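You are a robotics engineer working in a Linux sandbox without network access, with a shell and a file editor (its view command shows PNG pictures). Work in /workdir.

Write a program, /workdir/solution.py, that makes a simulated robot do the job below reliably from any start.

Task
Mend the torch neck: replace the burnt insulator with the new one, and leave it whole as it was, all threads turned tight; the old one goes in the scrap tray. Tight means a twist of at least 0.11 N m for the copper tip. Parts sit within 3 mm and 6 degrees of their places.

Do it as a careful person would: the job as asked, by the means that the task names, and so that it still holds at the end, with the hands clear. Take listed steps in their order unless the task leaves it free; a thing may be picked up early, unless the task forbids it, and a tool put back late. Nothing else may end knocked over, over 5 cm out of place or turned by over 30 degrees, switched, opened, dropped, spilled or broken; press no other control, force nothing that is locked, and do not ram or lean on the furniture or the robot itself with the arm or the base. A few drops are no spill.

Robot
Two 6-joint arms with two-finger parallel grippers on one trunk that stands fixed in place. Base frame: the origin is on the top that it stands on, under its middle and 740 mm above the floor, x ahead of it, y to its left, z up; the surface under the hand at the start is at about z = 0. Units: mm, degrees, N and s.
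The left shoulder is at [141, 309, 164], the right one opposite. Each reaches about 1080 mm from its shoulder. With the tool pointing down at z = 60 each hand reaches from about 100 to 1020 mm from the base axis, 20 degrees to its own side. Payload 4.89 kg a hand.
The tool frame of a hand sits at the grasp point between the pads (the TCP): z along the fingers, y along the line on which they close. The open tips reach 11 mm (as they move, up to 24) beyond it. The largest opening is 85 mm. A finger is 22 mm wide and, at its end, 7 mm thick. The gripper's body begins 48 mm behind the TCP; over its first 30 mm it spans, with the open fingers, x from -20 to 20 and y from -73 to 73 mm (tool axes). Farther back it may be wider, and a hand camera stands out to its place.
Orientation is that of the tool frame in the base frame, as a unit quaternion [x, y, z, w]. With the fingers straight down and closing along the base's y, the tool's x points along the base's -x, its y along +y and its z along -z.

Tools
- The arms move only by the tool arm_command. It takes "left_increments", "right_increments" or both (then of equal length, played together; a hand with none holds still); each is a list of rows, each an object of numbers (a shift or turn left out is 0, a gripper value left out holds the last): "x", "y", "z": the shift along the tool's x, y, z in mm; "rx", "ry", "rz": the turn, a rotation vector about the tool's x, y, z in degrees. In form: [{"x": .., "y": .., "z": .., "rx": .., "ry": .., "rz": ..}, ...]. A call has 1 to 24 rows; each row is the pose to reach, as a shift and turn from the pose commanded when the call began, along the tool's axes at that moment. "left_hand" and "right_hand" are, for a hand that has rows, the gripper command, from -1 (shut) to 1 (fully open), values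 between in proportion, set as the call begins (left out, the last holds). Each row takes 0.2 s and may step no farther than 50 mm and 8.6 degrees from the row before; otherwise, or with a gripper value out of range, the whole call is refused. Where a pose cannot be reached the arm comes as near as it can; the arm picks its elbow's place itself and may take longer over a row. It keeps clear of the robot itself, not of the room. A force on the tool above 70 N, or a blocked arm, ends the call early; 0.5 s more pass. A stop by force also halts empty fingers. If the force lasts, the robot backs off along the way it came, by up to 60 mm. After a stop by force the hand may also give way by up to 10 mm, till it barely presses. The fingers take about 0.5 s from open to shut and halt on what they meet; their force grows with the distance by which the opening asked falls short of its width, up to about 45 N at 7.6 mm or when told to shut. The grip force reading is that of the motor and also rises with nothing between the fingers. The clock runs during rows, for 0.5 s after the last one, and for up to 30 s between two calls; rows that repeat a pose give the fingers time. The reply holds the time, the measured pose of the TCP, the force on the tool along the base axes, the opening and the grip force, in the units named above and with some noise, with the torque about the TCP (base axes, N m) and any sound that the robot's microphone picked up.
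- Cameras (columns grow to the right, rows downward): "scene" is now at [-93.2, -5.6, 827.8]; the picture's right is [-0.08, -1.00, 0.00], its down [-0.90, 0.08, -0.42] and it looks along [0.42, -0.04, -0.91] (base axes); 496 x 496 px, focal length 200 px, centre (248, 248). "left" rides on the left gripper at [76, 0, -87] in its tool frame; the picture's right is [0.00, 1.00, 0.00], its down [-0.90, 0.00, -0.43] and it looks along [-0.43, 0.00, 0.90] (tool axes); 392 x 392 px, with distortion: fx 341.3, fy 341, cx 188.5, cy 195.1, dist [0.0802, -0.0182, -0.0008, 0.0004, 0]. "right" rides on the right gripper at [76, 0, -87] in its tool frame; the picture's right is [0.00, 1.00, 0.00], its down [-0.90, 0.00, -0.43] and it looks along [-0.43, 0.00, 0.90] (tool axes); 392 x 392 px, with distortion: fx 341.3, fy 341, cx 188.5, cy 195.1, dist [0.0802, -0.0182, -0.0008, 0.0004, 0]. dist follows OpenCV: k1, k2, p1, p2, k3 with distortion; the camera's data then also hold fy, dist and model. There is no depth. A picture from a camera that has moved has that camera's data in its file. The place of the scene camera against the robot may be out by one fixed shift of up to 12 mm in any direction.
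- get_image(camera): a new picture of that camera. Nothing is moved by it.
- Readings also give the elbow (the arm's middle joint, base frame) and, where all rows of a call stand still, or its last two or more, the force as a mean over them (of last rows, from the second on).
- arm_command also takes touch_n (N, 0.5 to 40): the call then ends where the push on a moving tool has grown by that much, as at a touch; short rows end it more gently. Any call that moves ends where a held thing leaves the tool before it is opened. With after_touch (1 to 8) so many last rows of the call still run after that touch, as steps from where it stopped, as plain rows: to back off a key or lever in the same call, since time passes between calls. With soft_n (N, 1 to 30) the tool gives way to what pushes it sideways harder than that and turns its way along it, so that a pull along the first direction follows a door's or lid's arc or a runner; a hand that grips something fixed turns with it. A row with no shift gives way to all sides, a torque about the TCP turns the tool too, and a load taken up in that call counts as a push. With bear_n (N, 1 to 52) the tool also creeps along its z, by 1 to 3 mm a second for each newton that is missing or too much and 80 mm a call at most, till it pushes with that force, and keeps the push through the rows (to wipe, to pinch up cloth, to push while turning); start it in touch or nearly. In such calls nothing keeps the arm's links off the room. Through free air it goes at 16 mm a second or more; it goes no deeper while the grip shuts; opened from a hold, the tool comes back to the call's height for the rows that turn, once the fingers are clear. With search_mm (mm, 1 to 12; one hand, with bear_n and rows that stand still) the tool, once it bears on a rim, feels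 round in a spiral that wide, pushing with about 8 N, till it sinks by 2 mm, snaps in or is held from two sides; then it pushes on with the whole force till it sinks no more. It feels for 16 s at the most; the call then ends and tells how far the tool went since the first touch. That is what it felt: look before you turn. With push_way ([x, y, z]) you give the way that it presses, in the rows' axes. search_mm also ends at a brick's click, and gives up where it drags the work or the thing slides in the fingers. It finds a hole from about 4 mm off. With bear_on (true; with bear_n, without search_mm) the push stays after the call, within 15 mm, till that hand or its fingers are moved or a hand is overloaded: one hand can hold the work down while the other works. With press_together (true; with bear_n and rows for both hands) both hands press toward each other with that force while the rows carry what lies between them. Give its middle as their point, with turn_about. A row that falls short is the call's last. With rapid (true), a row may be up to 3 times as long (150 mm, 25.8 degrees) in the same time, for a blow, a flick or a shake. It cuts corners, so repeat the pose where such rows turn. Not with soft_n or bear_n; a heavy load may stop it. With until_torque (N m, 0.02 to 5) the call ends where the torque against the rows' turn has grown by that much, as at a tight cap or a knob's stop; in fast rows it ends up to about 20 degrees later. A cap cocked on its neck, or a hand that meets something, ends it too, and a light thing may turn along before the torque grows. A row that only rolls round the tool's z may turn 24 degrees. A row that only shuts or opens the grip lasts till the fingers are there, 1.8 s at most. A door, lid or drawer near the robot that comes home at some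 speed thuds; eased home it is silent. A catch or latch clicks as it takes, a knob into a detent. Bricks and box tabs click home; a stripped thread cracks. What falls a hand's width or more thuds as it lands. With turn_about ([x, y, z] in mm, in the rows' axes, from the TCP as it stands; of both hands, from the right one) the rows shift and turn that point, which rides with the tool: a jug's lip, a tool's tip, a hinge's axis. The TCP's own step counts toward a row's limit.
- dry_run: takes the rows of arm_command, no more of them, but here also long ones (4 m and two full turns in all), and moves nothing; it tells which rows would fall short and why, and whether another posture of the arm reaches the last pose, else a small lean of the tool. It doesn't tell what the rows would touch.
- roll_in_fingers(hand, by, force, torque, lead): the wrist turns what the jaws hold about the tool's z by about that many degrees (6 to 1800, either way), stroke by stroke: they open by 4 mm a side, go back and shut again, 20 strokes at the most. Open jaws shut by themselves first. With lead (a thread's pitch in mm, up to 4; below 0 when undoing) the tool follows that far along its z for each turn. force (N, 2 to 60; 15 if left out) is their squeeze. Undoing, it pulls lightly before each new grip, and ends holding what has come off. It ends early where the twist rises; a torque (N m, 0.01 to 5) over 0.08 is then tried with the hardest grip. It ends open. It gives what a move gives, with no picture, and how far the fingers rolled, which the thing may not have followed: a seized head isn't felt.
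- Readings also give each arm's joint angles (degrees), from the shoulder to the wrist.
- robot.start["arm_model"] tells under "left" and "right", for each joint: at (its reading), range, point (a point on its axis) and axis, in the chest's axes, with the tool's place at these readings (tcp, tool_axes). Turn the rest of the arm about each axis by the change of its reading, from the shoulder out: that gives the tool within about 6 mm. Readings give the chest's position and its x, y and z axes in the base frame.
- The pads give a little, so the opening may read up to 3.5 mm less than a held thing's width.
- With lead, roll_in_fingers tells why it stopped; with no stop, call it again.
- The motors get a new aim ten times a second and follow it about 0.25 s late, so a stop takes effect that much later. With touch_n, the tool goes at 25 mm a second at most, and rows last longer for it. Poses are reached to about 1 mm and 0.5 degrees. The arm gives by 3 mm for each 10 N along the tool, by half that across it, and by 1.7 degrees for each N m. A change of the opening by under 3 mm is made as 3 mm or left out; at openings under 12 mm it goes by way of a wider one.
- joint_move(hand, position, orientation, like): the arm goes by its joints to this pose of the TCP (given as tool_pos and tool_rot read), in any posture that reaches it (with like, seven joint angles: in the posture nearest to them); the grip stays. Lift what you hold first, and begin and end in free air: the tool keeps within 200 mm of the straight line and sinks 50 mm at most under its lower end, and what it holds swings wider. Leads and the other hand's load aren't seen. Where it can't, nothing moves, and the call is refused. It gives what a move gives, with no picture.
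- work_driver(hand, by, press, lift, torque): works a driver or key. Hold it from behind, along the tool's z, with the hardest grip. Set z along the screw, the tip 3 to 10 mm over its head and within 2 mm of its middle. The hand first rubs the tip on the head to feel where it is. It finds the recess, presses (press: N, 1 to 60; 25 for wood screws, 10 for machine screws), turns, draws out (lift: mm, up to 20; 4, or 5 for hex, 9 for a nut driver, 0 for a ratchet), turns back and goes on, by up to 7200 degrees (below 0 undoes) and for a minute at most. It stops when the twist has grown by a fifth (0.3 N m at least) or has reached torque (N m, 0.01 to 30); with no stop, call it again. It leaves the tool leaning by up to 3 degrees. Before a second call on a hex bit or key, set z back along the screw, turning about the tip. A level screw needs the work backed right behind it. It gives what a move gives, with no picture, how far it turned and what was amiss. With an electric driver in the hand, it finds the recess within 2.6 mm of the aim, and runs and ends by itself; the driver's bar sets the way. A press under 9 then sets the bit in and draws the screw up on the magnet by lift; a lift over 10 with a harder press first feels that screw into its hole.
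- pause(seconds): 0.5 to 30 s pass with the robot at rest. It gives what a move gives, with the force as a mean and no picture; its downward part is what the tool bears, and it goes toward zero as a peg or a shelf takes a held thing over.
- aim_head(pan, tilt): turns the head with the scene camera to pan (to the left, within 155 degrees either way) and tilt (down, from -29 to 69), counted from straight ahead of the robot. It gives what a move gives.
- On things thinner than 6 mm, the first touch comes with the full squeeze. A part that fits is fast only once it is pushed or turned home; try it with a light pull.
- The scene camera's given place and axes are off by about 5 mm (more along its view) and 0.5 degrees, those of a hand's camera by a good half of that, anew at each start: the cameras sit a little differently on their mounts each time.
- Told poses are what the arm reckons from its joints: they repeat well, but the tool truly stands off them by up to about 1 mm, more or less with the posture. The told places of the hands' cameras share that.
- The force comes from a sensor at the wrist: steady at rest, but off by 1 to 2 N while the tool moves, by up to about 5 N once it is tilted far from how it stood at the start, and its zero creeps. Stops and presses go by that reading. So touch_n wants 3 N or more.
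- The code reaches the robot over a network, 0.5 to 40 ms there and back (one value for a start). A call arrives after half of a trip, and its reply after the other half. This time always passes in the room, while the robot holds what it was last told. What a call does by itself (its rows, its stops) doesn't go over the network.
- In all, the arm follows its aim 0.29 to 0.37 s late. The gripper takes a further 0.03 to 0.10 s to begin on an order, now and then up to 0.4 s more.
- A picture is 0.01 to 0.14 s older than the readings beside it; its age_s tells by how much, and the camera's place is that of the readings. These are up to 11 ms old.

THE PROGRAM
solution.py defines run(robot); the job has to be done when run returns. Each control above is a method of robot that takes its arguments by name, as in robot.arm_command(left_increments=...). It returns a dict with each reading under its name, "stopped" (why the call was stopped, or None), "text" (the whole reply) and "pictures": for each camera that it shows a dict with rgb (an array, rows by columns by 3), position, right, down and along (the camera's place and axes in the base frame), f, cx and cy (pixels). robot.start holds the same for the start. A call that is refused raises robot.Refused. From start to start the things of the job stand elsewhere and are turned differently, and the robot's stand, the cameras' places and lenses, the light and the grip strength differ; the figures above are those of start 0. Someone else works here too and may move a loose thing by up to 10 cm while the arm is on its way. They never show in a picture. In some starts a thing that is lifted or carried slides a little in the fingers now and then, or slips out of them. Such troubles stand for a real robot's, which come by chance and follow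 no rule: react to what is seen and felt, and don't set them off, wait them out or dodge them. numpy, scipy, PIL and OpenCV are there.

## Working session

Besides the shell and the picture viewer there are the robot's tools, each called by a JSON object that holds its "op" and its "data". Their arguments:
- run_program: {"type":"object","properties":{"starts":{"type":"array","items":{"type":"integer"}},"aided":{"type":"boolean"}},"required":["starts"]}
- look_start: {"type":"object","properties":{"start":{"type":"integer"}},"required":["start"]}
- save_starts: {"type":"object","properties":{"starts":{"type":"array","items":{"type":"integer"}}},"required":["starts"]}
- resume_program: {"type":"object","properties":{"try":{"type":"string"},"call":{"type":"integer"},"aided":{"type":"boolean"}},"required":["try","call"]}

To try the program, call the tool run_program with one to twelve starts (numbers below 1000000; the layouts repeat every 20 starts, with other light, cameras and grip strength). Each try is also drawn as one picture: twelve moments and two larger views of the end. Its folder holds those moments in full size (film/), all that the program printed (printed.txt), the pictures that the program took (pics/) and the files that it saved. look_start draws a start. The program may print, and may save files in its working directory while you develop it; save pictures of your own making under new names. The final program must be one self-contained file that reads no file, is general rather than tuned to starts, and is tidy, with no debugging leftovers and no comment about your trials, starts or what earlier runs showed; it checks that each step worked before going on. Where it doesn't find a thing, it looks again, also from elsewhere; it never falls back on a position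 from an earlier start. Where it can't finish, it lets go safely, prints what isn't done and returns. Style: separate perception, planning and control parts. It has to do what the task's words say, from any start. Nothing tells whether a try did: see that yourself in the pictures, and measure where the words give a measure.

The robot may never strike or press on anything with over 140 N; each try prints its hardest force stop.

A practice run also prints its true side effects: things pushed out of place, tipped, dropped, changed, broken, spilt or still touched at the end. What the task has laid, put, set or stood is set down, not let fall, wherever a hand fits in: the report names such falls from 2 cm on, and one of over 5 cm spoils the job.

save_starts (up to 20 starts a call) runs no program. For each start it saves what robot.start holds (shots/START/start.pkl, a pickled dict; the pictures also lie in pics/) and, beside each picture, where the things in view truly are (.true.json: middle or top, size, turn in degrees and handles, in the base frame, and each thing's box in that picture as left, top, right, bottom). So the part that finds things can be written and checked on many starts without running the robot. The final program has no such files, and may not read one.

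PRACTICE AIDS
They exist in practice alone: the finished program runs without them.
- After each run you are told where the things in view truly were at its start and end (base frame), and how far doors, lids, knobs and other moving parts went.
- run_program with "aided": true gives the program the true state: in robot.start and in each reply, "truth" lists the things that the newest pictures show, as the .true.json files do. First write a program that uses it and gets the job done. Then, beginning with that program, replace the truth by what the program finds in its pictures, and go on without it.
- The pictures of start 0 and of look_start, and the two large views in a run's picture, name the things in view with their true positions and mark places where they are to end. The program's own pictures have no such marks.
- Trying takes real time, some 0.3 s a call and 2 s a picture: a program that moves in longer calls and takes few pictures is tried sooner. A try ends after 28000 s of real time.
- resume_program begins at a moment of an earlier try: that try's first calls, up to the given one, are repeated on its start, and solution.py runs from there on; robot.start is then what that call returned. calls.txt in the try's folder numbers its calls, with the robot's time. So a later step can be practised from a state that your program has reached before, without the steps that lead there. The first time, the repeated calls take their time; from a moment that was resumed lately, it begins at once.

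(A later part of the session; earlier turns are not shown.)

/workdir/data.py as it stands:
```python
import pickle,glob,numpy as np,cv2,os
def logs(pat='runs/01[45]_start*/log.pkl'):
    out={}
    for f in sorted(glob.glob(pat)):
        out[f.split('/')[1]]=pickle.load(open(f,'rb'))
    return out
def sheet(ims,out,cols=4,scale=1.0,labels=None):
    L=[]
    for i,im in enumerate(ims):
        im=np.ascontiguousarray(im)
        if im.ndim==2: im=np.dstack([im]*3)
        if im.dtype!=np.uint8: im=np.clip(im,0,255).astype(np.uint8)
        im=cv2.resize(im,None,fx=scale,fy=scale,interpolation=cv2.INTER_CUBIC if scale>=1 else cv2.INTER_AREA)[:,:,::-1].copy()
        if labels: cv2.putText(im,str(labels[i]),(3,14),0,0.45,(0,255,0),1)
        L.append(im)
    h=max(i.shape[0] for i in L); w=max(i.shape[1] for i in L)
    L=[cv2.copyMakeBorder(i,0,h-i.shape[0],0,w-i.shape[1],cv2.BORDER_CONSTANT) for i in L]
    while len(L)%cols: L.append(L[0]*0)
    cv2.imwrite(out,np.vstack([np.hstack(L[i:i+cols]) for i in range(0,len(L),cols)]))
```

```bash
cd /workdir; cat src/c_planning.py src/d_control.py
```

```text
# =============================================================================
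# Planning
# =============================================================================

YAWS = range(-105, 181, 15)
LEANS = ((55, -35), (-35, 55))      # tilts for taking a lying part and for standing it up
SURVEY_HEIGHT = 380.0


class Bench:
    """What is known of the work place."""

    def __init__(self):
        self.neck = self.stand = self.tray = self.rack = self.leaflet = None
        self.lies = {}
        self.survey = []

    def on_neck(self, lie):
        return apart(lie.centre, self.neck) < 4 and lie.foot[2] > 65

    def seated(self, part):
        return Lie.standing(part, at(self.neck, part.seat))

    def floor_at(self, place, stub_down=False):
        """The height of what a part rests on there."""
        for spot, shape, z in ((self.stand, STAND, PLATE_TOP), (self.tray, TRAY, TRAY_FLOOR),
                               (self.rack, RACK, RACK_TOP - STUB * stub_down)):
            if spot is not None and Room(placed(shape, spot)).distances(at(place, 4)[None]).min() < 0:
                return z
        return 0.0

    def things(self, *pairs):
        return [piece for shape, spot in pairs if spot is not None for piece in placed(shape, spot)]

    def other_parts(self, part):
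        return [piece for other, lie in self.lies.items() if other is not part for piece in lie.shape()]

    def lookalikes(self, part):
        """What must not be taken for the part."""
        shape = self.things((LEAFLET, self.leaflet)) + [
            piece for other, lie in self.lies.items()
            if other is not part and other.colour == part.colour for piece in lie.shape()]
        if part.colour in ('white', 'soot'):
            shape += self.things((BOLTS + TUBE + TUBE_END, self.stand), (RACK_TABS, self.rack)) + ROBOT_TRUNK
        return shape

    def room(self, without=None):
        """All that the hand must keep clear of, but for one part."""
        return Room(self.things((STAND + BOLTS + POST + TUBE + TUBE_END, self.stand), (TRAY_WALLS, self.tray),
                                (RACK + RACK_TABS, self.rack), (LEAFLET, self.leaflet))
                    + self.other_parts(without) + ROBOT_TRUNK)

    def free_places(self, part, near):
        """Places on bare bench with room round them, the nearest first."""
        grid = box(np.arange(150, 520, 15), np.arange(-260, 330, 15), (6,))
        grid = grid[self.room(part).distances(grid, 60).min(axis=0) > 50]
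        bare = np.zeros(len(grid), bool)
        for view in self.survey:
            wood = (view.likeness('wood') > 0.5) & view.valid
            bare |= view.sample(wood, grid[:, None] + circle(-6 * UP, UP, 25, 12)).min(axis=1) > 0.9
        return sorted((at(place, 0) for place in grid[bare] if not self.in_tray(place, -40)),
                      key=lambda place: apart(place, near))

    def in_tray(self, place, margin):
        offset = at(place, 0) - at(self.tray, 0)
        along, across = offset @ heading(self.tray[2]), offset @ heading(self.tray[2] + 90)
        return abs(along) < 65 - margin and abs(across) < 50 - margin


class Room:
    """Convex obstacles."""

    def __init__(self, shape):
        self.pieces = [(piece.min(axis=0), piece.max(axis=0), np.unique(ConvexHull(piece).equations.round(6), axis=0))
                       for piece in shape]

    def distances(self, points, most=20.0):
        """From each obstacle (rows) to each point (columns); never too large."""
        result = np.full((len(self.pieces), len(points)), float(most))
        for row, (low, high, faces) in zip(result, self.pieces):
            near = ((points > low - most) & (points < high + most)).all(axis=1)
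            row[near] = np.minimum(most, (points[near] @ faces[:, :3].T + faces[:, 3]).max(axis=1))
        return result


def skin(shape, spacing=9.0):
    """Points along the edges of a shape."""
    points = []
    for piece in shape:
        edges = {edge for face in ConvexHull(piece).simplices for edge in combinations(sorted(face), 2)}
        for a, b in edges:
            points.append(np.linspace(piece[a], piece[b], int(np.linalg.norm(piece[a] - piece[b]) / spacing) + 2))
    return np.unique(np.vstack(points).round(1), axis=0)


@lru_cache(maxsize=None)
def hand_skin(gap):
    fingers = finger_shape(gap)
    return np.vstack([skin(fingers), skin(hand_shape(gap)[len(fingers):], 30.0)])


def wrist_skin(pose):
    """Points on the right arm's two links before the hand."""
    wrist = pose.carry([0, 0, -242.0])
    out = at(wrist - [60, -420, 0], 0)
    side = heading(bearing(out) + 90 - np.degrees(np.arcsin(min(1, 127 / np.linalg.norm(out)))))
    back = np.cross(side, pose.rotation.apply(UP))
    joint = wrist + 100 * back / np.linalg.norm(back)
    ball = np.vstack([circle(np.zeros(3), axis, 60, 8) for axis in np.eye(3)])
    return np.vstack([ball + joint + side * offset for offset in (20, -60, -140)])


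@dataclass
class Grasp:
    pose: Pose
    width: float
    gap: float


def grasps_from_above(lie):
    part = lie.part
    if lie.upright:
        ways = [(lie.foot + UP * part.hold, yaw, part.width) for yaw in YAWS]
    else:
        ways = [(lie.centre + UP * (finger_reach(width) - 5), bearing(lie.axis) + 90 * quarter, width)
                for quarter in range(-4, 5) for width in [part.length if quarter % 2 else part.width]]
    return [Grasp(Pose(place, yaw), width, min(85, width + spare))
            for place, yaw, width in ways if -130 < yaw < 215 for spare in (20, 9)]


def leaning_grasps(lie):
    """Grasps of a lying part, so slanted that a quarter turn of the hand stands the part on its foot."""
    part, grasps = lie.part, []
    for axis in (lie.axis, -lie.axis)[:1 + part.two_way]:
        axis = heading(bearing(axis))
        for (tilt, _), turns in product(LEANS, (-360, 0, 360)):
            slant = np.radians(abs(tilt))
            along = max(2.5, part.length - 50) + PAD_HALF * np.cos(slant) - part.length / 2
            up = max(2.5, part.width / 2 - 9) + PAD_HALF * np.sin(slant) - part.width / 2
            pose = Pose(lie.centre + axis * along + UP * up, bearing(axis * np.sign(tilt)) + turns, tilt)
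            if -150 < pose.yaw < 235:
                place = pose.carry([0, 0, -finger_reach(part.width)])
                grasps.append(Grasp(Pose(place, pose.yaw, tilt), part.width, part.width + 20))
    return grasps


def pose_holding(load, point, target, yaw, tilt=0.0):
    """The pose that brings a point of the tool frame to the target."""
    return Pose(target - Pose(np.zeros(3), yaw, tilt).carry(point), yaw, tilt)


class Planner:
    """Chooses poses and ways that keep the hand and its load clear of things."""

    def __init__(self, bench, hand):
        self.bench, self.hand = bench, hand

    def clearances(self, room, pose, gap, extra=np.zeros((0, 3))):
        """The hand's distance from each obstacle, then its body's height over the bench."""
        local = hand_skin(round(gap))
        points = np.vstack([pose.carry(np.vstack([extra, local])), wrist_skin(pose)])
        body = points[len(extra):][np.append(local[:, 2] < -40, np.ones(len(points) - len(extra) - len(local), bool))]
        return np.append(room.distances(points).min(axis=1), body[:, 2].min()), points[:, 2].min()

    def route(self, goal, gap):
        """Waypoints up, across and down to the goal, or None."""
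        start, load = self.hand.pose, self.hand.load
        room = self.bench.room()
        extra = skin(load.shape()) if load else np.zeros((0, 3))
        count = int(max(apart(start.place, goal.place) / 15, abs(goal.yaw - start.yaw) / 15,
                        abs(goal.tilt - start.tilt) / 10)) + 2
        for z in np.arange(max(start.place[2], goal.place[2]), 460, 15):
            ends = start.at_height(z), goal.at_height(z)
            across = (self.clearances(room, ends[0].towards(ends[1], share), max(gap, self.hand.gap), extra)
                      for share in np.linspace(0, 1, count))
            if all(min(gaps.min(), lowest) > 11.5 for gaps, lowest in across):
                return [*ends, goal] if self.hand.can_reach([*ends, goal]) else None
        return None

    def choose(self, grasps, part, least=-1.5, seen=None):
        """The reachable grasp with the most room round it and the least turning, or None.

        With seen, the camera should also have a free line of sight to that point.
        """
        room, now, rated = self.bench.room(part), self.hand.pose, []
        for grasp in grasps:
            gaps = np.min([self.clearances(room, grasp.pose.shifted(UP * rise), grasp.gap)[0]
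                           for rise in (0, 30)], axis=0)
            if gaps.min() > least:
                cost = (np.maximum(0, 15 - gaps) ** 2).sum() + 0.2 * abs(grasp.pose.yaw - now.yaw)
                cost += 6 * max(0, 20 - grasp.gap + grasp.width)
                if seen is not None:
                    sight = np.linspace(seen, grasp.pose.carry(CAMERA_AT), 30)[3:]
                    cost += 30 * max(0, 12 - room.distances(sight).min())
                rated.append((cost, len(rated), grasp))
        for _, _, grasp in sorted(rated)[:12]:
            high = max(now.place[2], grasp.pose.place[2], 150)
            if self.hand.can_reach([now.at_height(high), grasp.pose.at_height(high), grasp.pose]):
                return grasp
        return None

    def placing(self, foot, tilt=0.0, least=-1.5, yaws=YAWS):
        """The pose that holds the upright load with its foot there, or None."""
        load = self.hand.load
        ways = [Grasp(pose_holding(load, load.foot, foot, yaw, tilt), load.part.width, load.part.width + 20)
                for yaw in yaws]
        best = self.choose(ways, load.part, least)
        return best and best.pose

    def standing_place(self, near, tilt=0.0):
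        """The pose that stands the load on a free place of the bench."""
        for place in self.bench.free_places(self.hand.load.part, near)[:200:4]:
            pose = self.placing(place, tilt, 10, YAWS[1::2])
            if pose:
                return pose
        raise Trouble('there is no free place on the bench')

    def laying_place(self, near):
        """The pose that lays the load down where a leaning hand can take it."""
        load = self.hand.load
        for place in self.bench.free_places(load.part, near)[:400:8]:
            for yaw in sorted(YAWS[1::2], key=lambda yaw: abs(yaw - self.hand.pose.yaw)):
                pose = pose_holding(load, load.centre, place + UP * load.part.width / 2, yaw)
                there = Lie(load.part, pose.carry(load.centre), pose.rotation.apply(load.axis))
                if self.choose(leaning_grasps(there), load.part, 14) and \
                        self.choose([Grasp(pose, self.hand.gap, min(85, self.hand.gap + 20))], load.part, 10):
                    return pose
        raise Trouble('there is no room to stand the %s up' % load.part.name)

    def lookouts(self, near=None):
        """Poses from which to search: round the given place first, then over the whole bench."""
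        poses = [] if near is None else [Pose(at(near, 250), yaw) for yaw in (0, 180)]
        over = [(0, -170, 0), (0, 130, 0), (170, -60, 0), (170, -260, 0), (0, 0, 180), (60, 160, 90),
                (60, -160, -90), (200, 150, 0), (40, -60, 90), (40, 60, -90)]
        for x, y, yaw in over:
            poses.append(Pose(np.array([max(190, self.bench.neck[0] + x), self.bench.neck[1] + y, SURVEY_HEIGHT]), yaw))
        return poses


# =============================================================================
# Control
# =============================================================================

class Hand:
    """One arm, moved by absolute poses. load is the held part, in the tool frame."""

    def __init__(self, robot, side):
        self.robot, self.side = robot, side
        self.reading = robot.start
        self.load, self.load_width = None, 0.0
        self.mount_error = np.zeros(6)
        self.free_force = 0.0
        self.take_measured_pose()

    def read(self, name):
        return np.array(self.reading['%s_%s' % (self.side, name)], float)

    @property
    def place(self):
        return self.read('tool_pos')

    @property
    def rotation(self):
        return Rotation.from_quat(self.read('tool_rot'))

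    @property
    def gap(self):
        return float(self.read('finger_gap'))

    @property
    def unwound_yaw(self):
        """The yaw at which the last joint is in the middle of its range."""
        return float(self.read('joint angles')[0])

    def take_measured_pose(self):
        """After a stop, the next rows count from where the tool is."""
        _, closing, ahead = self.rotation.as_matrix().T
        about = self.unwound_yaw - self.read('joint angles')[-1]
        yaw = about + (bearing(closing) - 90 - about + 180) % 360 - 180
        tilt = np.degrees(np.arctan2(-ahead @ heading(yaw), -ahead[2]))
        self.pose = Pose(self.place, yaw, tilt if abs(tilt) > 2 else 0.0)
        self.commanded = self.rotation

    def rows(self, poses):
        back = self.commanded.inv()
        return [dict(zip(('x', 'y', 'z', 'rx', 'ry', 'rz'), map(float, np.append(
            back.apply(pose.place - self.pose.place), (back * pose.rotation).as_rotvec(degrees=True)))))
            for pose in poses]

    def steps(self, waypoints, shift, turn, roll):
        poses, last = [], self.pose
        for pose in waypoints:
            way = np.linalg.norm(pose.place - last.place)
            swing = np.hypot(pose.yaw - last.yaw, pose.tilt - last.tilt)
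            only_rolls = way < 3 and pose.tilt == last.tilt == 0
            count = int(np.ceil(max(way / shift, swing / (roll if only_rolls else turn)) - 1e-6))
            poses += [last.towards(pose, (k + 1) / count) for k in range(count)]
            last = pose
        return poses or [last]

    def can_reach(self, waypoints):
        rows = self.rows(self.steps(waypoints, 400, 60, 60))
        return self.robot.dry_run(**{self.side + '_increments': rows})['text'].startswith('every row is in reach')

    def play(self, poses, gap=None, **options):
        """One call of the arm. Returns why it stopped early, if it did."""
        if gap is not None:
            options[self.side + '_hand'] = float(np.clip(gap / 42.5 - 1, -1, 1))
        self.reading = self.robot.arm_command(**{self.side + '_increments': self.rows(poses)}, **options)
        stopped = self.reading['stopped']
        short = not stopped and np.linalg.norm(self.place - poses[-1].place) > 10
        if stopped or short or 'bear_n' in options:
            self.take_measured_pose()
        else:
            self.pose, self.commanded = poses[-1], poses[-1].rotation
        if self.load and ('left the tool' in (stopped or '') or self.gap < self.load_width - 6):
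            raise Slipped('the %s slipped out of the fingers' % self.load.part.name)
        if not options.keys() & {'touch_n', 'until_torque', 'bear_n'} and (stopped or short):
            raise Trouble('the %s arm was held up: %s' % (self.side, stopped or 'it fell short'))
        return stopped

    def move(self, *waypoints, gap=None, settle=0, shift=45.0, roll=22.0, **options):
        """Through the waypoints; a new gap is set before the tool moves."""
        poses = self.steps(waypoints, shift, 8.0, roll)
        if gap is not None or abs(poses[0].yaw - self.pose.yaw) > 8:
            poses.insert(0, self.pose)
        poses += poses[-1:] * settle
        for first in range(0, len(poses), 24):
            stopped = self.play(poses[first:first + 24], None if first else gap, **options)
            if stopped:
                return stopped
        return None

    def centre_on(self, place):
        """Take out the sideways lag that the arm has left, and note the force that it reads in free air."""
        for _ in range(2):
            if apart(place, self.place) > 0.35:
                self.move(self.pose.shifted(at(place - self.place, 0)), settle=1)
        self.free_force = self.read('force')[2]

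    def feel_down(self, z, force=4):
        """Lower the tool to z; whether it touched something on the way."""
        return bool(self.move(self.pose.at_height(z), shift=5.0, settle=1, touch_n=force))

    def feel_for_hole(self):
        self.play([self.pose] * 2, bear_n=6, search_mm=4)

    def holds_fast(self, *before, rise=2.5, force=3.0, gap=None):
        """After the given waypoints: whether the gripped part resists a light pull. The tool is left raised."""
        self.move(*before, (before or [self.pose])[-1].shifted(UP * rise), gap=gap, settle=3)
        return self.free_force - self.read('force')[2] > force

    def set_gap(self, gap):
        self.play([self.pose], gap)

    def grip(self, lie, width):
        """Shut the fingers on the part; whether it is between them."""
        self.set_gap(0)
        if not width - 3.5 < self.gap < width + 2:
            return False
        back = self.rotation.inv()
        centre, axis = back.apply(lie.centre - self.place), back.apply(lie.axis)
        axis = axis * [1, 0, 1] if abs(axis[1]) < 0.7 else axis * [0, 1, 0]
        self.load, self.load_width = Lie(lie.part, centre * [1, 0, 1], axis / np.linalg.norm(axis)), width
        return True

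    def load_lie(self):
        """Where the held part is in the room."""
        return Lie(self.load.part, self.rotation.apply(self.load.centre) + self.place, self.rotation.apply(self.load.axis))

    def let_go(self, spare=20):
        self.load = None
        self.set_gap(min(85, self.load_width + spare))

    def look(self):
        """A view from the hand's camera, without what the fingers and their load hide."""
        view = View(self.robot.get_image(camera=self.side)['pictures'][self.side], self.mount_error)
        hidden = finger_shape(self.gap) + (self.load.shape() if self.load else [])
        view.valid = view.free_of([self.rotation.apply(piece) + self.place for piece in hidden])
        return view


def stow_left_arm(robot):
    """Swing the idle arm up and out to its own side, clear of the work and of the head's view."""
    hand, base = Hand(robot, 'left'), np.array([60.0, 420.0, 0.0])
    start = hand.pose
    out = at(start.place - base, 0)
    hand.move(*(Pose(base + heading(np.interp(share, (0, 1), (bearing(out), 100)))
                     * np.interp(share, (0, 0.3), (np.linalg.norm(out), 460))
                     + UP * np.interp(share, (0, 0.2), (start.place[2], 540)), 60 * share)
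                for share in np.linspace(0.2, 1, 5)), shift=49.0)
```

```bash
cd /workdir; cat src/e_job.py; cat src/z_trace.py src/y_exp.py; cat ed.py dbg.py
```

```text
# =============================================================================
# The job
# =============================================================================

TIGHT = 0.11
STROKE = 300.0
STROKE_LEAD = THREAD_PITCH * STROKE / 360


class Mender:
    def __init__(self, robot):
        self.robot = robot
        self.hand = Hand(robot, 'right')
        self.bench = Bench()
        self.plan = Planner(self.bench, self.hand)

    def steps(self):
        return [('finding the things', self.look_round),
                ('taking off the nozzle', lambda: self.bring(NOZZLE, self.park)),
                ('unscrewing the tip', lambda: self.bring(TIP, self.put_in_rack)),
                ('taking off the diffuser', lambda: self.bring(DIFFUSER, self.park)),
                ('scrapping the burnt insulator', lambda: self.bring(BURNT, self.put_in_tray)),
                ('fitting the new insulator', lambda: self.bring(FRESH, self.slide_on)),
                ('fitting the diffuser', lambda: self.bring(DIFFUSER, self.slide_on)),
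                ('screwing the tip in tight', lambda: self.bring(TIP, self.screw_in)),
                ('pushing the nozzle on', lambda: self.bring(NOZZLE, self.push_on)),
                ('checking the scrap tray', self.check_tray)]

    def travel(self, goal, gap=None):
        route = self.plan.route(goal, self.hand.gap if gap is None else gap)
        if route is None:
            raise Trouble('there is no free way for the hand')
        self.hand.move(*route, gap=gap if gap is not None and abs(gap - self.hand.gap) > 2 else None, settle=2)

    def views_from(self, poses):
        for pose in poses:
            if self.plan.route(pose, 85):
                self.travel(pose, 85)
                yield self.hand.look()

    # ---- finding things

    def look_round(self):
        stow_left_arm(self.robot)
        self.hand.move(self.hand.pose.at_height(420), gap=85)
        self.measure_neck(self.spot_stand())
        bench = self.bench
        bench.lies = {part: bench.seated(part) for part in (BURNT, DIFFUSER, TIP, NOZZLE)}
        self.hand.move(self.hand.pose.at_height(SURVEY_HEIGHT))
        for view in self.views_from(self.plan.lookouts()):
            bench.survey.append(view)
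            if len(bench.survey) >= 3 and not self.read_survey():
                return
        raise Trouble('not found: ' + ', '.join(self.read_survey()))

    def spot_stand(self):
        """The stand's rough place, from the head or else from the raised hand."""
        for pan in (0, 20, -20):
            self.robot.aim_head(pan=pan, tilt=69)
            place = find_stand(View(self.robot.get_image(camera='scene')['pictures']['scene']))
            if place is not None:
                return place
        for y in (0, 200, -200):
            self.hand.move(Pose(np.array([260.0, y, 420])), settle=2)
            place = find_stand(self.hand.look())
            if place is not None:
                return place
        raise Trouble('the stand with the neck was not found')

    def measure_neck(self, rough):
        """Look at the nozzle's mouth from all round: that gives the neck's axis and the camera's true pose."""
        hand = self.hand
        hand.move(Pose(at(rough, 420)))
        for yaws in ((0, 90, -90, 0), (45, 135, -45, 0)):
            views, mouths = [], []
            for z, yaw in zip((290, 190, 190, 190), yaws):
                hand.move(Pose(at(rough, z), hand.pose.yaw), Pose(at(rough, z), yaw), settle=3)
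                view = hand.look()
                mouth = find_mouth(view, rough, 8 if mouths else 30)
                if mouth is not None:
                    views.append(view)
                    mouths.append(mouth)
                    rough = mouths[0]
            result = calibrate(views, mouths) if len(views) == 4 else None
            if result:
                hand.mount_error, self.bench.neck = result
                self.bench.stand = np.append(self.bench.neck, find_stand_turn(views, self.bench.neck))
                return
        raise Trouble('the nozzle was not found on the neck')

    def read_survey(self):
        """Fill in the bench from the survey; returns what is still missing."""
        bench, views = self.bench, self.bench.survey
        bench.leaflet = find_block(views, LEAFLET, 'white', 60, (8000, 400000), 0.5, (bench.neck, 550))
        bench.tray = find_block(views, TRAY, 'red', 14, (2000, 25000), 0.7)
        bench.rack = find_rack(views)
        for view in views:
            lie = find_part([view], FRESH, bench.lookalikes(FRESH), bench.floor_at)
            if lie and lie.upright:
                bench.lies[FRESH] = lie
                break
        found = (('the scrap tray', bench.tray), ('the rack', bench.rack), ('the new insulator', bench.lies.get(FRESH)))
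        return [name for name, thing in found if thing is None]

    def find_tray(self):
        """Look for the tray from above, where it last stood and then elsewhere."""
        bench = self.bench
        for pose in [Pose(at(bench.tray, 230) + heading(self.hand.pose.yaw) * 10, self.hand.pose.yaw)] \
                + self.plan.lookouts(bench.tray):
            if self.plan.route(pose, self.hand.gap):
                self.travel(pose)
                view = self.hand.look()
                spot = find_block([view], TRAY, 'red', 14, (2000, 25000), 0.7)
                if spot is not None:
                    bench.tray = spot
                    return view
        raise Trouble('the scrap tray was not found')

    def search(self, part, near):
        """Yields places where the part seems to be, looking from ever more poses."""
        bench = self.bench
        for view in self.views_from(self.plan.lookouts(near)):
            ignore = bench.lookalikes(part)
            lie = find_on_neck(view, part, bench.neck, ignore) or find_part([view], part, ignore, bench.floor_at)
            if lie:
                yield lie

    def look_closely(self, guess):
        """The part as seen from just above the guess, or None."""
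        bench, hand, part = self.bench, self.hand, guess.part
        if guess.upright:
            grasp = self.plan.choose(grasps_from_above(guess), part, seen=guess.centre)
            poses = [Pose(guess.top + UP * 46, grasp.pose.yaw if grasp else hand.pose.yaw)]
            gap = grasp.gap if grasp else 85
        else:
            poses, gap = [], 85
            for _ in range(2):
                ways = [Grasp(Pose(guess.centre + UP * rise, yaw), 65, 85) for yaw in YAWS for rise in (85, 150)
                        if all(100 < abs(yaw - pose.yaw) < 260 for pose in poses)]
                best = self.plan.choose(ways, part, 11.5, guess.centre)
                poses += [best.pose] if best else []
        views = []
        for pose in poses:
            if self.plan.route(pose, gap):
                self.travel(pose, gap)
                views.append(hand.look())
        if not views:
            return None
        if bench.on_neck(guess):
            return find_on_neck(views[0], part, bench.neck, bench.lookalikes(part))
        return find_part(views, part, bench.lookalikes(part), bench.floor_at, (guess.centre, 130))

    def sight(self, part):
        """Find a part for certain: where it was left, or wherever it has got to."""
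        last = self.bench.lies.pop(part, None)
        near = last.centre if last else self.hand.place
        for guess in chain([last] if last else [], self.search(part, near)):
            for _ in range(3):
                found = self.look_closely(guess)
                if found is None:
                    break
                if apart(found.centre, guess.centre) < 10 and found.upright == guess.upright:
                    self.bench.lies[part] = found
                    return found
                guess = found
        raise Trouble('the %s was not found' % part.name)

    # ---- taking parts

    def bring(self, part, deliver):
        """Take the part and deliver it; what slips out or does not stay is taken again."""
        for _ in range(5):
            try:
                self.fetch(part)
                if deliver(part):
                    return
            except Slipped as slip:
                print(slip)
                self.hand.load = None
                self.bench.lies.pop(part, None)
                self.hand.reading = self.robot.pause(seconds=1)
        raise Trouble('the %s did not get to its place' % part.name)

    def fetch(self, part):
        """Ends with the part in the hand: upright, unless it is scrap."""
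        bench = self.bench
        for attempt in range(10):
            lie = bench.lies.get(part)
            if attempt or lie is None or not bench.on_neck(lie):
                lie = self.sight(part)
            if bench.on_neck(lie):
                if self.unscrew(lie) if part is TIP else self.lift_off(lie):
                    return
            elif lie.upright or part is BURNT:
                if self.take(lie, self.plan.choose(grasps_from_above(lie), part, seen=lie.centre)):
                    return
            else:
                self.stand_up(lie)
        raise Trouble('the %s could not be picked up' % part.name)

    def take(self, lie, grasp):
        """Lower the open hand round a part and grip it, if it is still there; whether it is held."""
        bench, hand, part = self.bench, self.hand, lie.part
        if grasp is None:
            raise Trouble('the hand has no room at the ' + part.name)
        above = grasp.pose.shifted(UP * (max(np.vstack(lie.shape())[:, 2]) + 38 - grasp.pose.place[2]))
        self.travel(above, grasp.gap)
        touched = hand.feel_down(grasp.pose.place[2], 5)
        if touched:
            hand.move(hand.pose.shifted(UP))
        if hand.place[2] < grasp.pose.place[2] + 4:
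            hand.centre_on(grasp.pose.place)
            now = lie if bench.on_neck(lie) else find_again(hand.look(), lie, bench.lookalikes(part))
            if now and apart(now.centre, lie.centre) < 3.5:
                if hand.grip(lie, grasp.width):
                    del bench.lies[part]
                    return True
                hand.set_gap(grasp.gap)
        hand.move(above)
        return False

    def lift_off(self, lie):
        """Draw the nozzle or a ring straight up off the neck."""
        if not self.take(lie, self.plan.choose(grasps_from_above(lie), lie.part)):
            return False
        top = max([POST_TOP] + [other.top[2] for other in self.bench.lies.values() if self.bench.on_neck(other)])
        self.hand.move(self.hand.pose.shifted(UP * 24), shift=6.0)
        self.hand.move(self.hand.pose.at_height(top + 14 + lie.part.hold))
        return True

    def unscrew(self, lie):
        hand = self.hand
        self.travel(Pose(lie.top + UP * 38, hand.pose.yaw))
        first = hand.unwound_yaw - STROKE / 2
        if not self.take(lie, Grasp(Pose(lie.foot + UP * TIP.hold, first), TIP.width, TIP.width + 10)):
            return False
        place = hand.pose.place
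        for _ in range(12):
            place = place + UP * STROKE_LEAD
            if not hand.holds_fast(Pose(place, first + STROKE), gap=0):
                hand.move(hand.pose.at_height(POST_TOP + 16 + TIP.hold))
                return True
            self.wind_back(Pose(place, first))
        raise Trouble('the tip does not come off its thread')

    def wind_back(self, pose):
        """Let go of the tip on its thread and turn the open hand back for the next stroke."""
        hand = self.hand
        load, hand.load = hand.load, None
        hand.move(Pose(pose.place, hand.pose.yaw), pose, gap=TIP.width + 9, settle=1)
        hand.load = load

    def stand_up(self, lie):
        """Stand a lying part on its foot, or first lay it where the hand has room for that."""
        part, hand = lie.part, self.hand
        level = abs(lie.axis[2]) < 0.1 and lie.centre[2] < part.width / 2 + 3
        flat = Lie(part, at(lie.centre, part.width / 2), heading(bearing(lie.axis)))
        grasp = self.plan.choose(leaning_grasps(flat), part, 5) if level else None
        if grasp:
            if self.take(flat, grasp):
                tilt = dict(LEANS)[grasp.pose.tilt]
                if Pose(np.zeros(3), 0, tilt).carry(hand.load.axis)[2] < 0:
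                    hand.load.axis = -hand.load.axis
                self.set_down(self.plan.standing_place(lie.centre, tilt))
        elif self.take(lie, self.plan.choose(grasps_from_above(lie), part, seen=lie.centre)):
            self.set_down(self.plan.laying_place(lie.centre))

    # ---- putting parts down; each of these tells whether the part is seen where it belongs

    def hover(self, pose, rise=14):
        self.travel(pose.shifted(UP * rise))
        self.hand.centre_on(pose.place)

    def release(self, lie=None):
        """Open the fingers and rise till the camera sees the whole part."""
        hand = self.hand
        lie = lie or hand.load_lie()
        hand.let_go()
        self.bench.lies[lie.part] = lie
        hand.move(hand.pose.at_height(np.vstack(lie.shape())[:, 2].max() + 46), settle=2)
        return lie

    def set_down(self, pose):
        self.hover(pose)
        self.hand.feel_down(pose.place[2] - 8)
        lie = self.hand.load_lie()
        lie.centre[2] = (lie.part.length if lie.upright else lie.part.width) / 2
        return self.release(Lie(lie.part, lie.centre, UP) if lie.upright else lie)

    def stays(self, lie):
        return find_again(self.hand.look(), lie, self.bench.lookalikes(lie.part)) is not None

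    def park(self, part):
        return self.stays(self.set_down(self.plan.standing_place(self.bench.neck)))

    def put_in_rack(self, part):
        bench, hand = self.bench, self.hand
        for index, hole in enumerate(rack_holes(bench.rack)):
            pose = self.plan.placing(hole - UP * STUB)
            if pose:
                break
        else:
            raise Trouble('the rack is out of reach')
        for rise in (42, 70):
            self.travel(pose.shifted(UP * rise))
            spot = refine_rack(hand.look(), bench.rack)
            if spot is not None:
                bench.rack = spot
                break
        foot = rack_holes(bench.rack)[index] - UP * STUB
        pose = pose_holding(hand.load, hand.load.foot, foot, pose.yaw)
        hand.move(pose.shifted(UP * (STUB + 10)), settle=2)
        hand.centre_on(pose.place)
        hand.feel_down(pose.place[2] - 6)
        if hand.place[2] > pose.place[2] + 2.5:
            hand.feel_for_hole()
        return self.stays(self.release(Lie.standing(part, foot)))

    def put_in_tray(self, part):
        bench, hand = self.bench, self.hand
        for _ in range(4):
            self.find_tray()
            drop = hand.load_lie().centre[2] - np.vstack(hand.load_lie().shape())[:, 2].min()
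            ways = [Grasp(pose_holding(hand.load, hand.load.centre, at(bench.tray, TRAY_FLOOR + drop), yaw),
                          hand.gap, hand.gap + 20) for yaw in YAWS]
            grasp = self.plan.choose(ways, part)
            if grasp is None:
                raise Trouble('the scrap tray is out of reach')
            self.travel(grasp.pose.shifted(UP * 42))
            hand.feel_down(grasp.pose.place[2] - 8)
            red = hand.look()
            round_it = circle(at(hand.place, TRAY_FLOOR), UP, 24)
            share = red.sample(red.likeness('red') * red.valid, round_it).sum() / max(1, red.sample(red.valid, round_it).sum())
            if hand.place[2] < grasp.pose.place[2] + 12 and share > 0.7:
                lie = hand.load_lie()
                self.release(Lie(part, at(lie.centre, TRAY_FLOOR + drop), lie.axis))
                return self.scrap_in_tray()
        raise Trouble('the scrap tray does not stay in its place')

    def scrap_in_tray(self):
        bench = self.bench
        view = self.find_tray()
        lie = find_part([view], BURNT, bench.lookalikes(BURNT), bench.floor_at, (bench.tray, 80))
        if lie:
            bench.lies[BURNT] = lie
        return lie is not None and bench.in_tray(lie.centre, 5)

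    def check_tray(self):
        if not self.scrap_in_tray() and not self.bench.in_tray(self.sight(BURNT).centre, 5):
            self.bring(BURNT, self.put_in_tray)

    def over_neck(self, z, yaws=YAWS):
        """Bring the upright load's foot over the neck's axis, a little above z."""
        pose = self.plan.placing(at(self.bench.neck, z), yaws=yaws, least=-10)
        if pose is None:
            raise Trouble('the neck is out of reach')
        self.hover(pose)

    def foot_height(self):
        return self.hand.load_lie().foot[2]

    def lower_on_neck(self, part, top, depth):
        """Lower the load from the level top till its foot is below depth, feeling for the way in at rims."""
        hand = self.hand
        for _ in range(3):
            self.over_neck(top)
            for _ in range(3):
                hand.feel_down(hand.place[2] + part.seat - 6 - self.foot_height(), 5)
                if self.foot_height() < depth:
                    return
                hand.feel_for_hole()
                if self.foot_height() < depth:
                    return
            hand.move(hand.pose.shifted(UP * (top + 14 - self.foot_height())))
        raise Trouble('the %s does not go onto the neck' % part.name)

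    def slide_on(self, part):
        self.lower_on_neck(part, POST_TOP, part.seat + 8)
        self.hand.feel_down(self.hand.place[2] + part.seat - 6 - self.foot_height())
        self.release(self.bench.seated(part))
        lie = find_on_neck(self.hand.look(), part, self.bench.neck, [])
        if lie is None:
            del self.bench.lies[part]
        return lie is not None and lie.foot[2] < part.seat + 3

    def screw_in(self, part):
        hand = self.hand
        self.over_neck(POST_TOP)
        first = hand.unwound_yaw + STROKE / 2
        for attempt in range(4):
            pose = pose_holding(hand.load, hand.load.foot, at(self.bench.neck, POST_TOP), first)
            hand.move(Pose(hand.pose.place, first), pose.shifted(UP * 14), settle=2)
            hand.centre_on(pose.place)
            hand.feel_down(pose.place[2] - 6)
            if attempt:
                hand.feel_for_hole()
            pressed = hand.pose.shifted(-0.8 * UP)
            if hand.holds_fast(pressed, Pose(pressed.place - UP * STROKE_LEAD, first - STROKE), rise=3.3):
                break
            hand.move(hand.pose.shifted(UP * 12))
        else:
            raise Trouble('the tip does not catch its thread')
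        self.run_down(first)
        self.release(self.bench.seated(part))
        return True

    def run_down(self, first):
        """Turn the tip down its thread, stroke by stroke, till it is tight."""
        hand, home = self.hand, TIP.seat + TIP.hold
        for stroke in range(1, 12):
            place = at(self.bench.neck, max(home, home + 6.5 - stroke * STROKE_LEAD))
            self.wind_back(Pose(place, first))
            if stroke == 1:
                hand.centre_on(place)
                lead = at(hand.pose.place - place, 0)
            end = Pose(at(place + lead, max(home, place[2] - STROKE_LEAD)), first - STROKE)
            stopped = hand.move(end, gap=0, until_torque=0.16)
            if stopped and stroke >= 4:
                return self.tighten()
        raise Trouble('the tip does not come tight')

    def tighten(self):
        pass

    def push_on(self, part):
        hand, bench = self.hand, self.bench
        self.lower_on_neck(part, TIP.seat + TIP.length, part.seat + 13)
        hand.feel_down(hand.place[2] + part.seat - 10 - self.foot_height(), 22)
        level = hand.pose
        fast = hand.holds_fast(rise=1.5, force=2)
        hand.move(level)
        self.release(bench.seated(part))
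        height = mouth_height(hand.look(), bench.neck)
        if height is None:
            del bench.lies[part]
            return False
        bench.lies[part] = Lie.standing(part, at(bench.neck, height - part.length))
        return fast and abs(height - part.seat - part.length) < 2.5

    def hands_clear(self):
        """Set down what is still held, and raise the open hand."""
        hand = self.hand
        try:
            if hand.load:
                if apart(hand.place, self.bench.neck) > 8 or self.foot_height() > POST_TOP + 2:
                    self.set_down(self.plan.standing_place(hand.place))
                else:
                    self.release()
        except (Trouble, self.robot.Refused):
            load, hand.load = hand.load, None
            if load:
                hand.feel_down(10)
                hand.let_go()
        hand.move(hand.pose.at_height(max(300, hand.place[2])))


def run(robot):
    mender = Mender(robot)
    steps = mender.steps()
    for index, (name, step) in enumerate(steps):
        try:
            step()
        except (Trouble, robot.Refused) as trouble:
            print('Stopped at %s: %s.' % (name, trouble))
            print('Not done: %s.' % '; '.join(left for left, _ in steps[index:]))
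            break
    else:
        print('The neck is mended and the burnt insulator lies in the scrap tray.')
    try:
        mender.hands_clear()
    except (Trouble, robot.Refused) as trouble:
        print('The hand could not be raised: %s.' % trouble)


# ---- practice harness (not part of the final program)
import pickle as _pk, time as _tm, traceback as _tb
np.set_printoptions(precision=1, suppress=True)
_run = run
_T = []; _LOG = []; _S = dict(depth=0, robot=None, hand=None, truth={})
def _fmt(x):
    if isinstance(x, Lie): return '<%s %s %s>' % (x.part.name.split()[-1] if x.part is not BURNT else 'burnt', x.centre, 'up' if x.upright else 'lying %.0f slope %.0f' % (bearing(x.axis), np.degrees(np.arcsin(x.axis[2]))))
    if isinstance(x, Pose): return '<%s y%.0f t%.0f>' % (x.place, x.yaw, x.tilt)
    if isinstance(x, Grasp): return 'G%s w%.0f g%.0f' % (_fmt(x.pose), x.width, x.gap)
    if isinstance(x, Part): return x.name
    if isinstance(x, (float, np.floating)): return '%.2f' % x
    if isinstance(x, np.ndarray): return str(x)
    if isinstance(x, (bool, np.bool_, int, type(None))): return str(x)
    if isinstance(x, str): return x[:90]
    if isinstance(x, tuple) and len(x) < 3: return '(' + ','.join(map(_fmt, x)) + ')'
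    return '.'
def _note(s): _T.append('%6.1f %s%s' % (_S['hand'].reading['time'] if _S['hand'] else 0, ' ' * _S['depth'], s))
def _wrap(f, name, after=None, enter=True):
    def g(*a, **k):
        args = ','.join(x for x in map(_fmt, a) if x != '.')
        if enter: _note('%s(%s)' % (name, args))
        _S['depth'] += 1; t = _tm.process_time()
        try: r = f(*a, **k)
        finally: _S['depth'] -= 1
        t = _tm.process_time() - t
        if r is not None or not enter: _note('%s%s -> %s %s%s' % (name, '' if enter else '(%s)' % args, _fmt(r), after(r, *a) if after else '', ' cpu %.1f' % t if t > 1 and not enter else ''))
        return r
    return g
def _state(r, h, *a): return 'at %s F %s Tz %.2f gap %.1f' % (h.place, h.read('force'), h.read('wrist_torque')[2], h.gap)
def _err(r, *a):
    t = r is not None and _S['truth'].get(r.part.name)
    return 'err %s tilt %s yaw %s' % (r.centre - t['centre'], t['tilt'], t['yaw']) if t else ''
for _n in 'bring take unscrew lift_off stand_up sight search set_down park put_in_rack put_in_tray slide_on screw_in run_down push_on scrap_in_tray hands_clear tighten'.split():
    if hasattr(Mender, _n): setattr(Mender, _n, _wrap(getattr(Mender, _n), _n))
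for _n in 'feel_down feel_for_hole holds_fast grip'.split(): setattr(Hand, _n, _wrap(getattr(Hand, _n), _n, _state, False))
for _n in 'standing_place laying_place'.split(): setattr(Planner, _n, _wrap(getattr(Planner, _n), _n, None, False))
for _n in 'find_part find_again find_on_neck'.split(): globals()[_n] = _wrap(globals()[_n], _n, _err, False)
for _n in 'find_block find_rack refine_rack calibrate mouth_height find_stand find_stand_turn'.split(): globals()[_n] = _wrap(globals()[_n], _n, None, False)
_look = Hand.look
def _lk(h):
    v = _look(h); _LOG[-1].update(pos=h.place, rot=h.rotation.as_quat(), gap=h.gap, err=h.mount_error, time=h.reading['time']); _note('look #%d %s' % (len(_LOG) - 1, _fmt(h.pose))); return v
Hand.look = _lk
_play = Hand.play
def _pl(h, poses, gap=None, **o):
    if h.side == 'right': _S['hand'] = h
    _hook(h, poses, gap, o)
    try: return _play(h, poses, gap, **o)
    finally:
        ex = [l for l in h.reading['text'].split('\n') if not l.startswith(('left', 'right', 'chest', 'head', 'time', 'truth')) and 'changed by as much' not in l]
        if ex or 'until_torque' in o: _note('!! %s %s Tz %.2f' % (' | '.join(ex)[:200], _fmt(h.pose), h.read('wrist_torque')[2]))
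Hand.play = _pl
def _hook(h, poses, gap, o): pass
class _Robot:
    def __init__(s, r): s._r = r
    def __getattr__(s, n): return getattr(s._r, n)
    def get_image(s, camera):
        g = s._r.get_image(camera=camera); T = {t['name']: t for t in g.get('truth', [])}; _S['truth'] = T
        _LOG.append(dict(tag=camera, pic=g['pictures'][camera], truth=T)); return g
def run(robot):
    t0 = _tm.time(); _S['robot'] = robot
    try: _main(_Robot(robot))
    except Exception: _T.append(_tb.format_exc()); print(_tb.format_exc()[-900:])
    finally:
        open('trace.txt', 'w').write('\n'.join(_T) + '\n'); _pk.dump(_LOG, open('log.pkl', 'wb'))
        print('real %.0f sim %.0f' % (_tm.time() - t0, _S['hand'].reading['time'] if _S['hand'] else 0))
_main = _run
def _tighten(self):
    h=self.hand
    def rep(t):
        g=_S['robot'].get_image(camera='right'); T={x['name']:x for x in g['truth']}
        _note('EXP %s yaw %.1f Tz %.3f tipyaw %s stop %s'%(t,h.pose.yaw,h.read('wrist_torque')[2],T['copper tip']['yaw'],_fmt(h.reading['stopped'])))
    rep('after stop')
    h.move(h.pose,settle=3); rep('still')
    self.wind_back(Pose(h.pose.place,h.unwound_yaw+30)); h.move(h.pose,settle=3); rep('open'); h.move(h.pose,gap=0,settle=3); rep('shut')
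    for k in range(8):
        h.move(Pose(h.pose.place,h.pose.yaw-4),roll=2,settle=2); rep('step')
    h.move(h.pose,settle=5); rep('still')
    h.move(Pose(h.pose.place,h.pose.yaw-30),roll=3); rep('slow30')
    h.move(Pose(h.pose.place,h.pose.yaw-30),roll=10); rep('mid30')
Mender.tighten=_tighten
def sub(f,*pairs):
    p='/workdir/src/'+f; s=open(p).read()
    for a,b in zip(pairs[::2],pairs[1::2]):
        assert s.count(a)==1,(s.count(a),a)
        s=s.replace(a,b)
    open(p,'w').write(s)
def between(f,a,b,new):
    p='/workdir/src/'+f; s=open(p).read()
    i=s.index(a); j=s.index(b,i+1) if b else len(s)
    open(p,'w').write(s[:i]+new+s[j:])
from data import *; from sol import *
np.set_printoptions(precision=2,suppress=True)
def load(run): return pickle.load(open(glob.glob(f'runs/{run}/log.pkl')[0],'rb'))
def mk(e,err=None):
    v=View(e['pic'],e.get('err',np.zeros(6)) if err is None else err)
    if 'pos' in e:
        R=Rotation.from_quat(e['rot']); v.valid=v.free_of([R.apply(p)+e['pos'] for p in finger_shape(e['gap'])])
    v.rgb=cv2.undistort(e['pic']['rgb'],np.array([[v.focus[0],0,v.middle[0]],[0,v.focus[1],v.middle[1]],[0,0,1]]),np.array(e['pic'].get('dist',np.zeros(5)),float))
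    return v
def over(v,shapes,col=(0,255,0)):
    im=v.rgb.copy()
    for s in shapes:
        for p in map(v.in_front,s):
            if len(p): cv2.polylines(im,[cv2.convexHull(np.int32(v.project(p)*16))],True,col,1,cv2.LINE_AA,shift=4)
    return im
def grey(x): return np.dstack([np.clip(x,0,1)*255]*3).astype(np.uint8)
if __name__=='__main__':
    import sys
    l=load(sys.argv[1]); idx=list(map(int,sys.argv[2].split(','))); V=[mk(l[i]) for i in idx]
    ims=[v.rgb for v in V]; lab=list(idx)
    for c in sys.argv[3:]: ims+=[grey(v.likeness(c)*(0.4+0.6*v.valid)) for v in V]; lab+=[c]*len(V)
    sheet(ims,'my/a.png',min(4,len(V)),1,lab)
```

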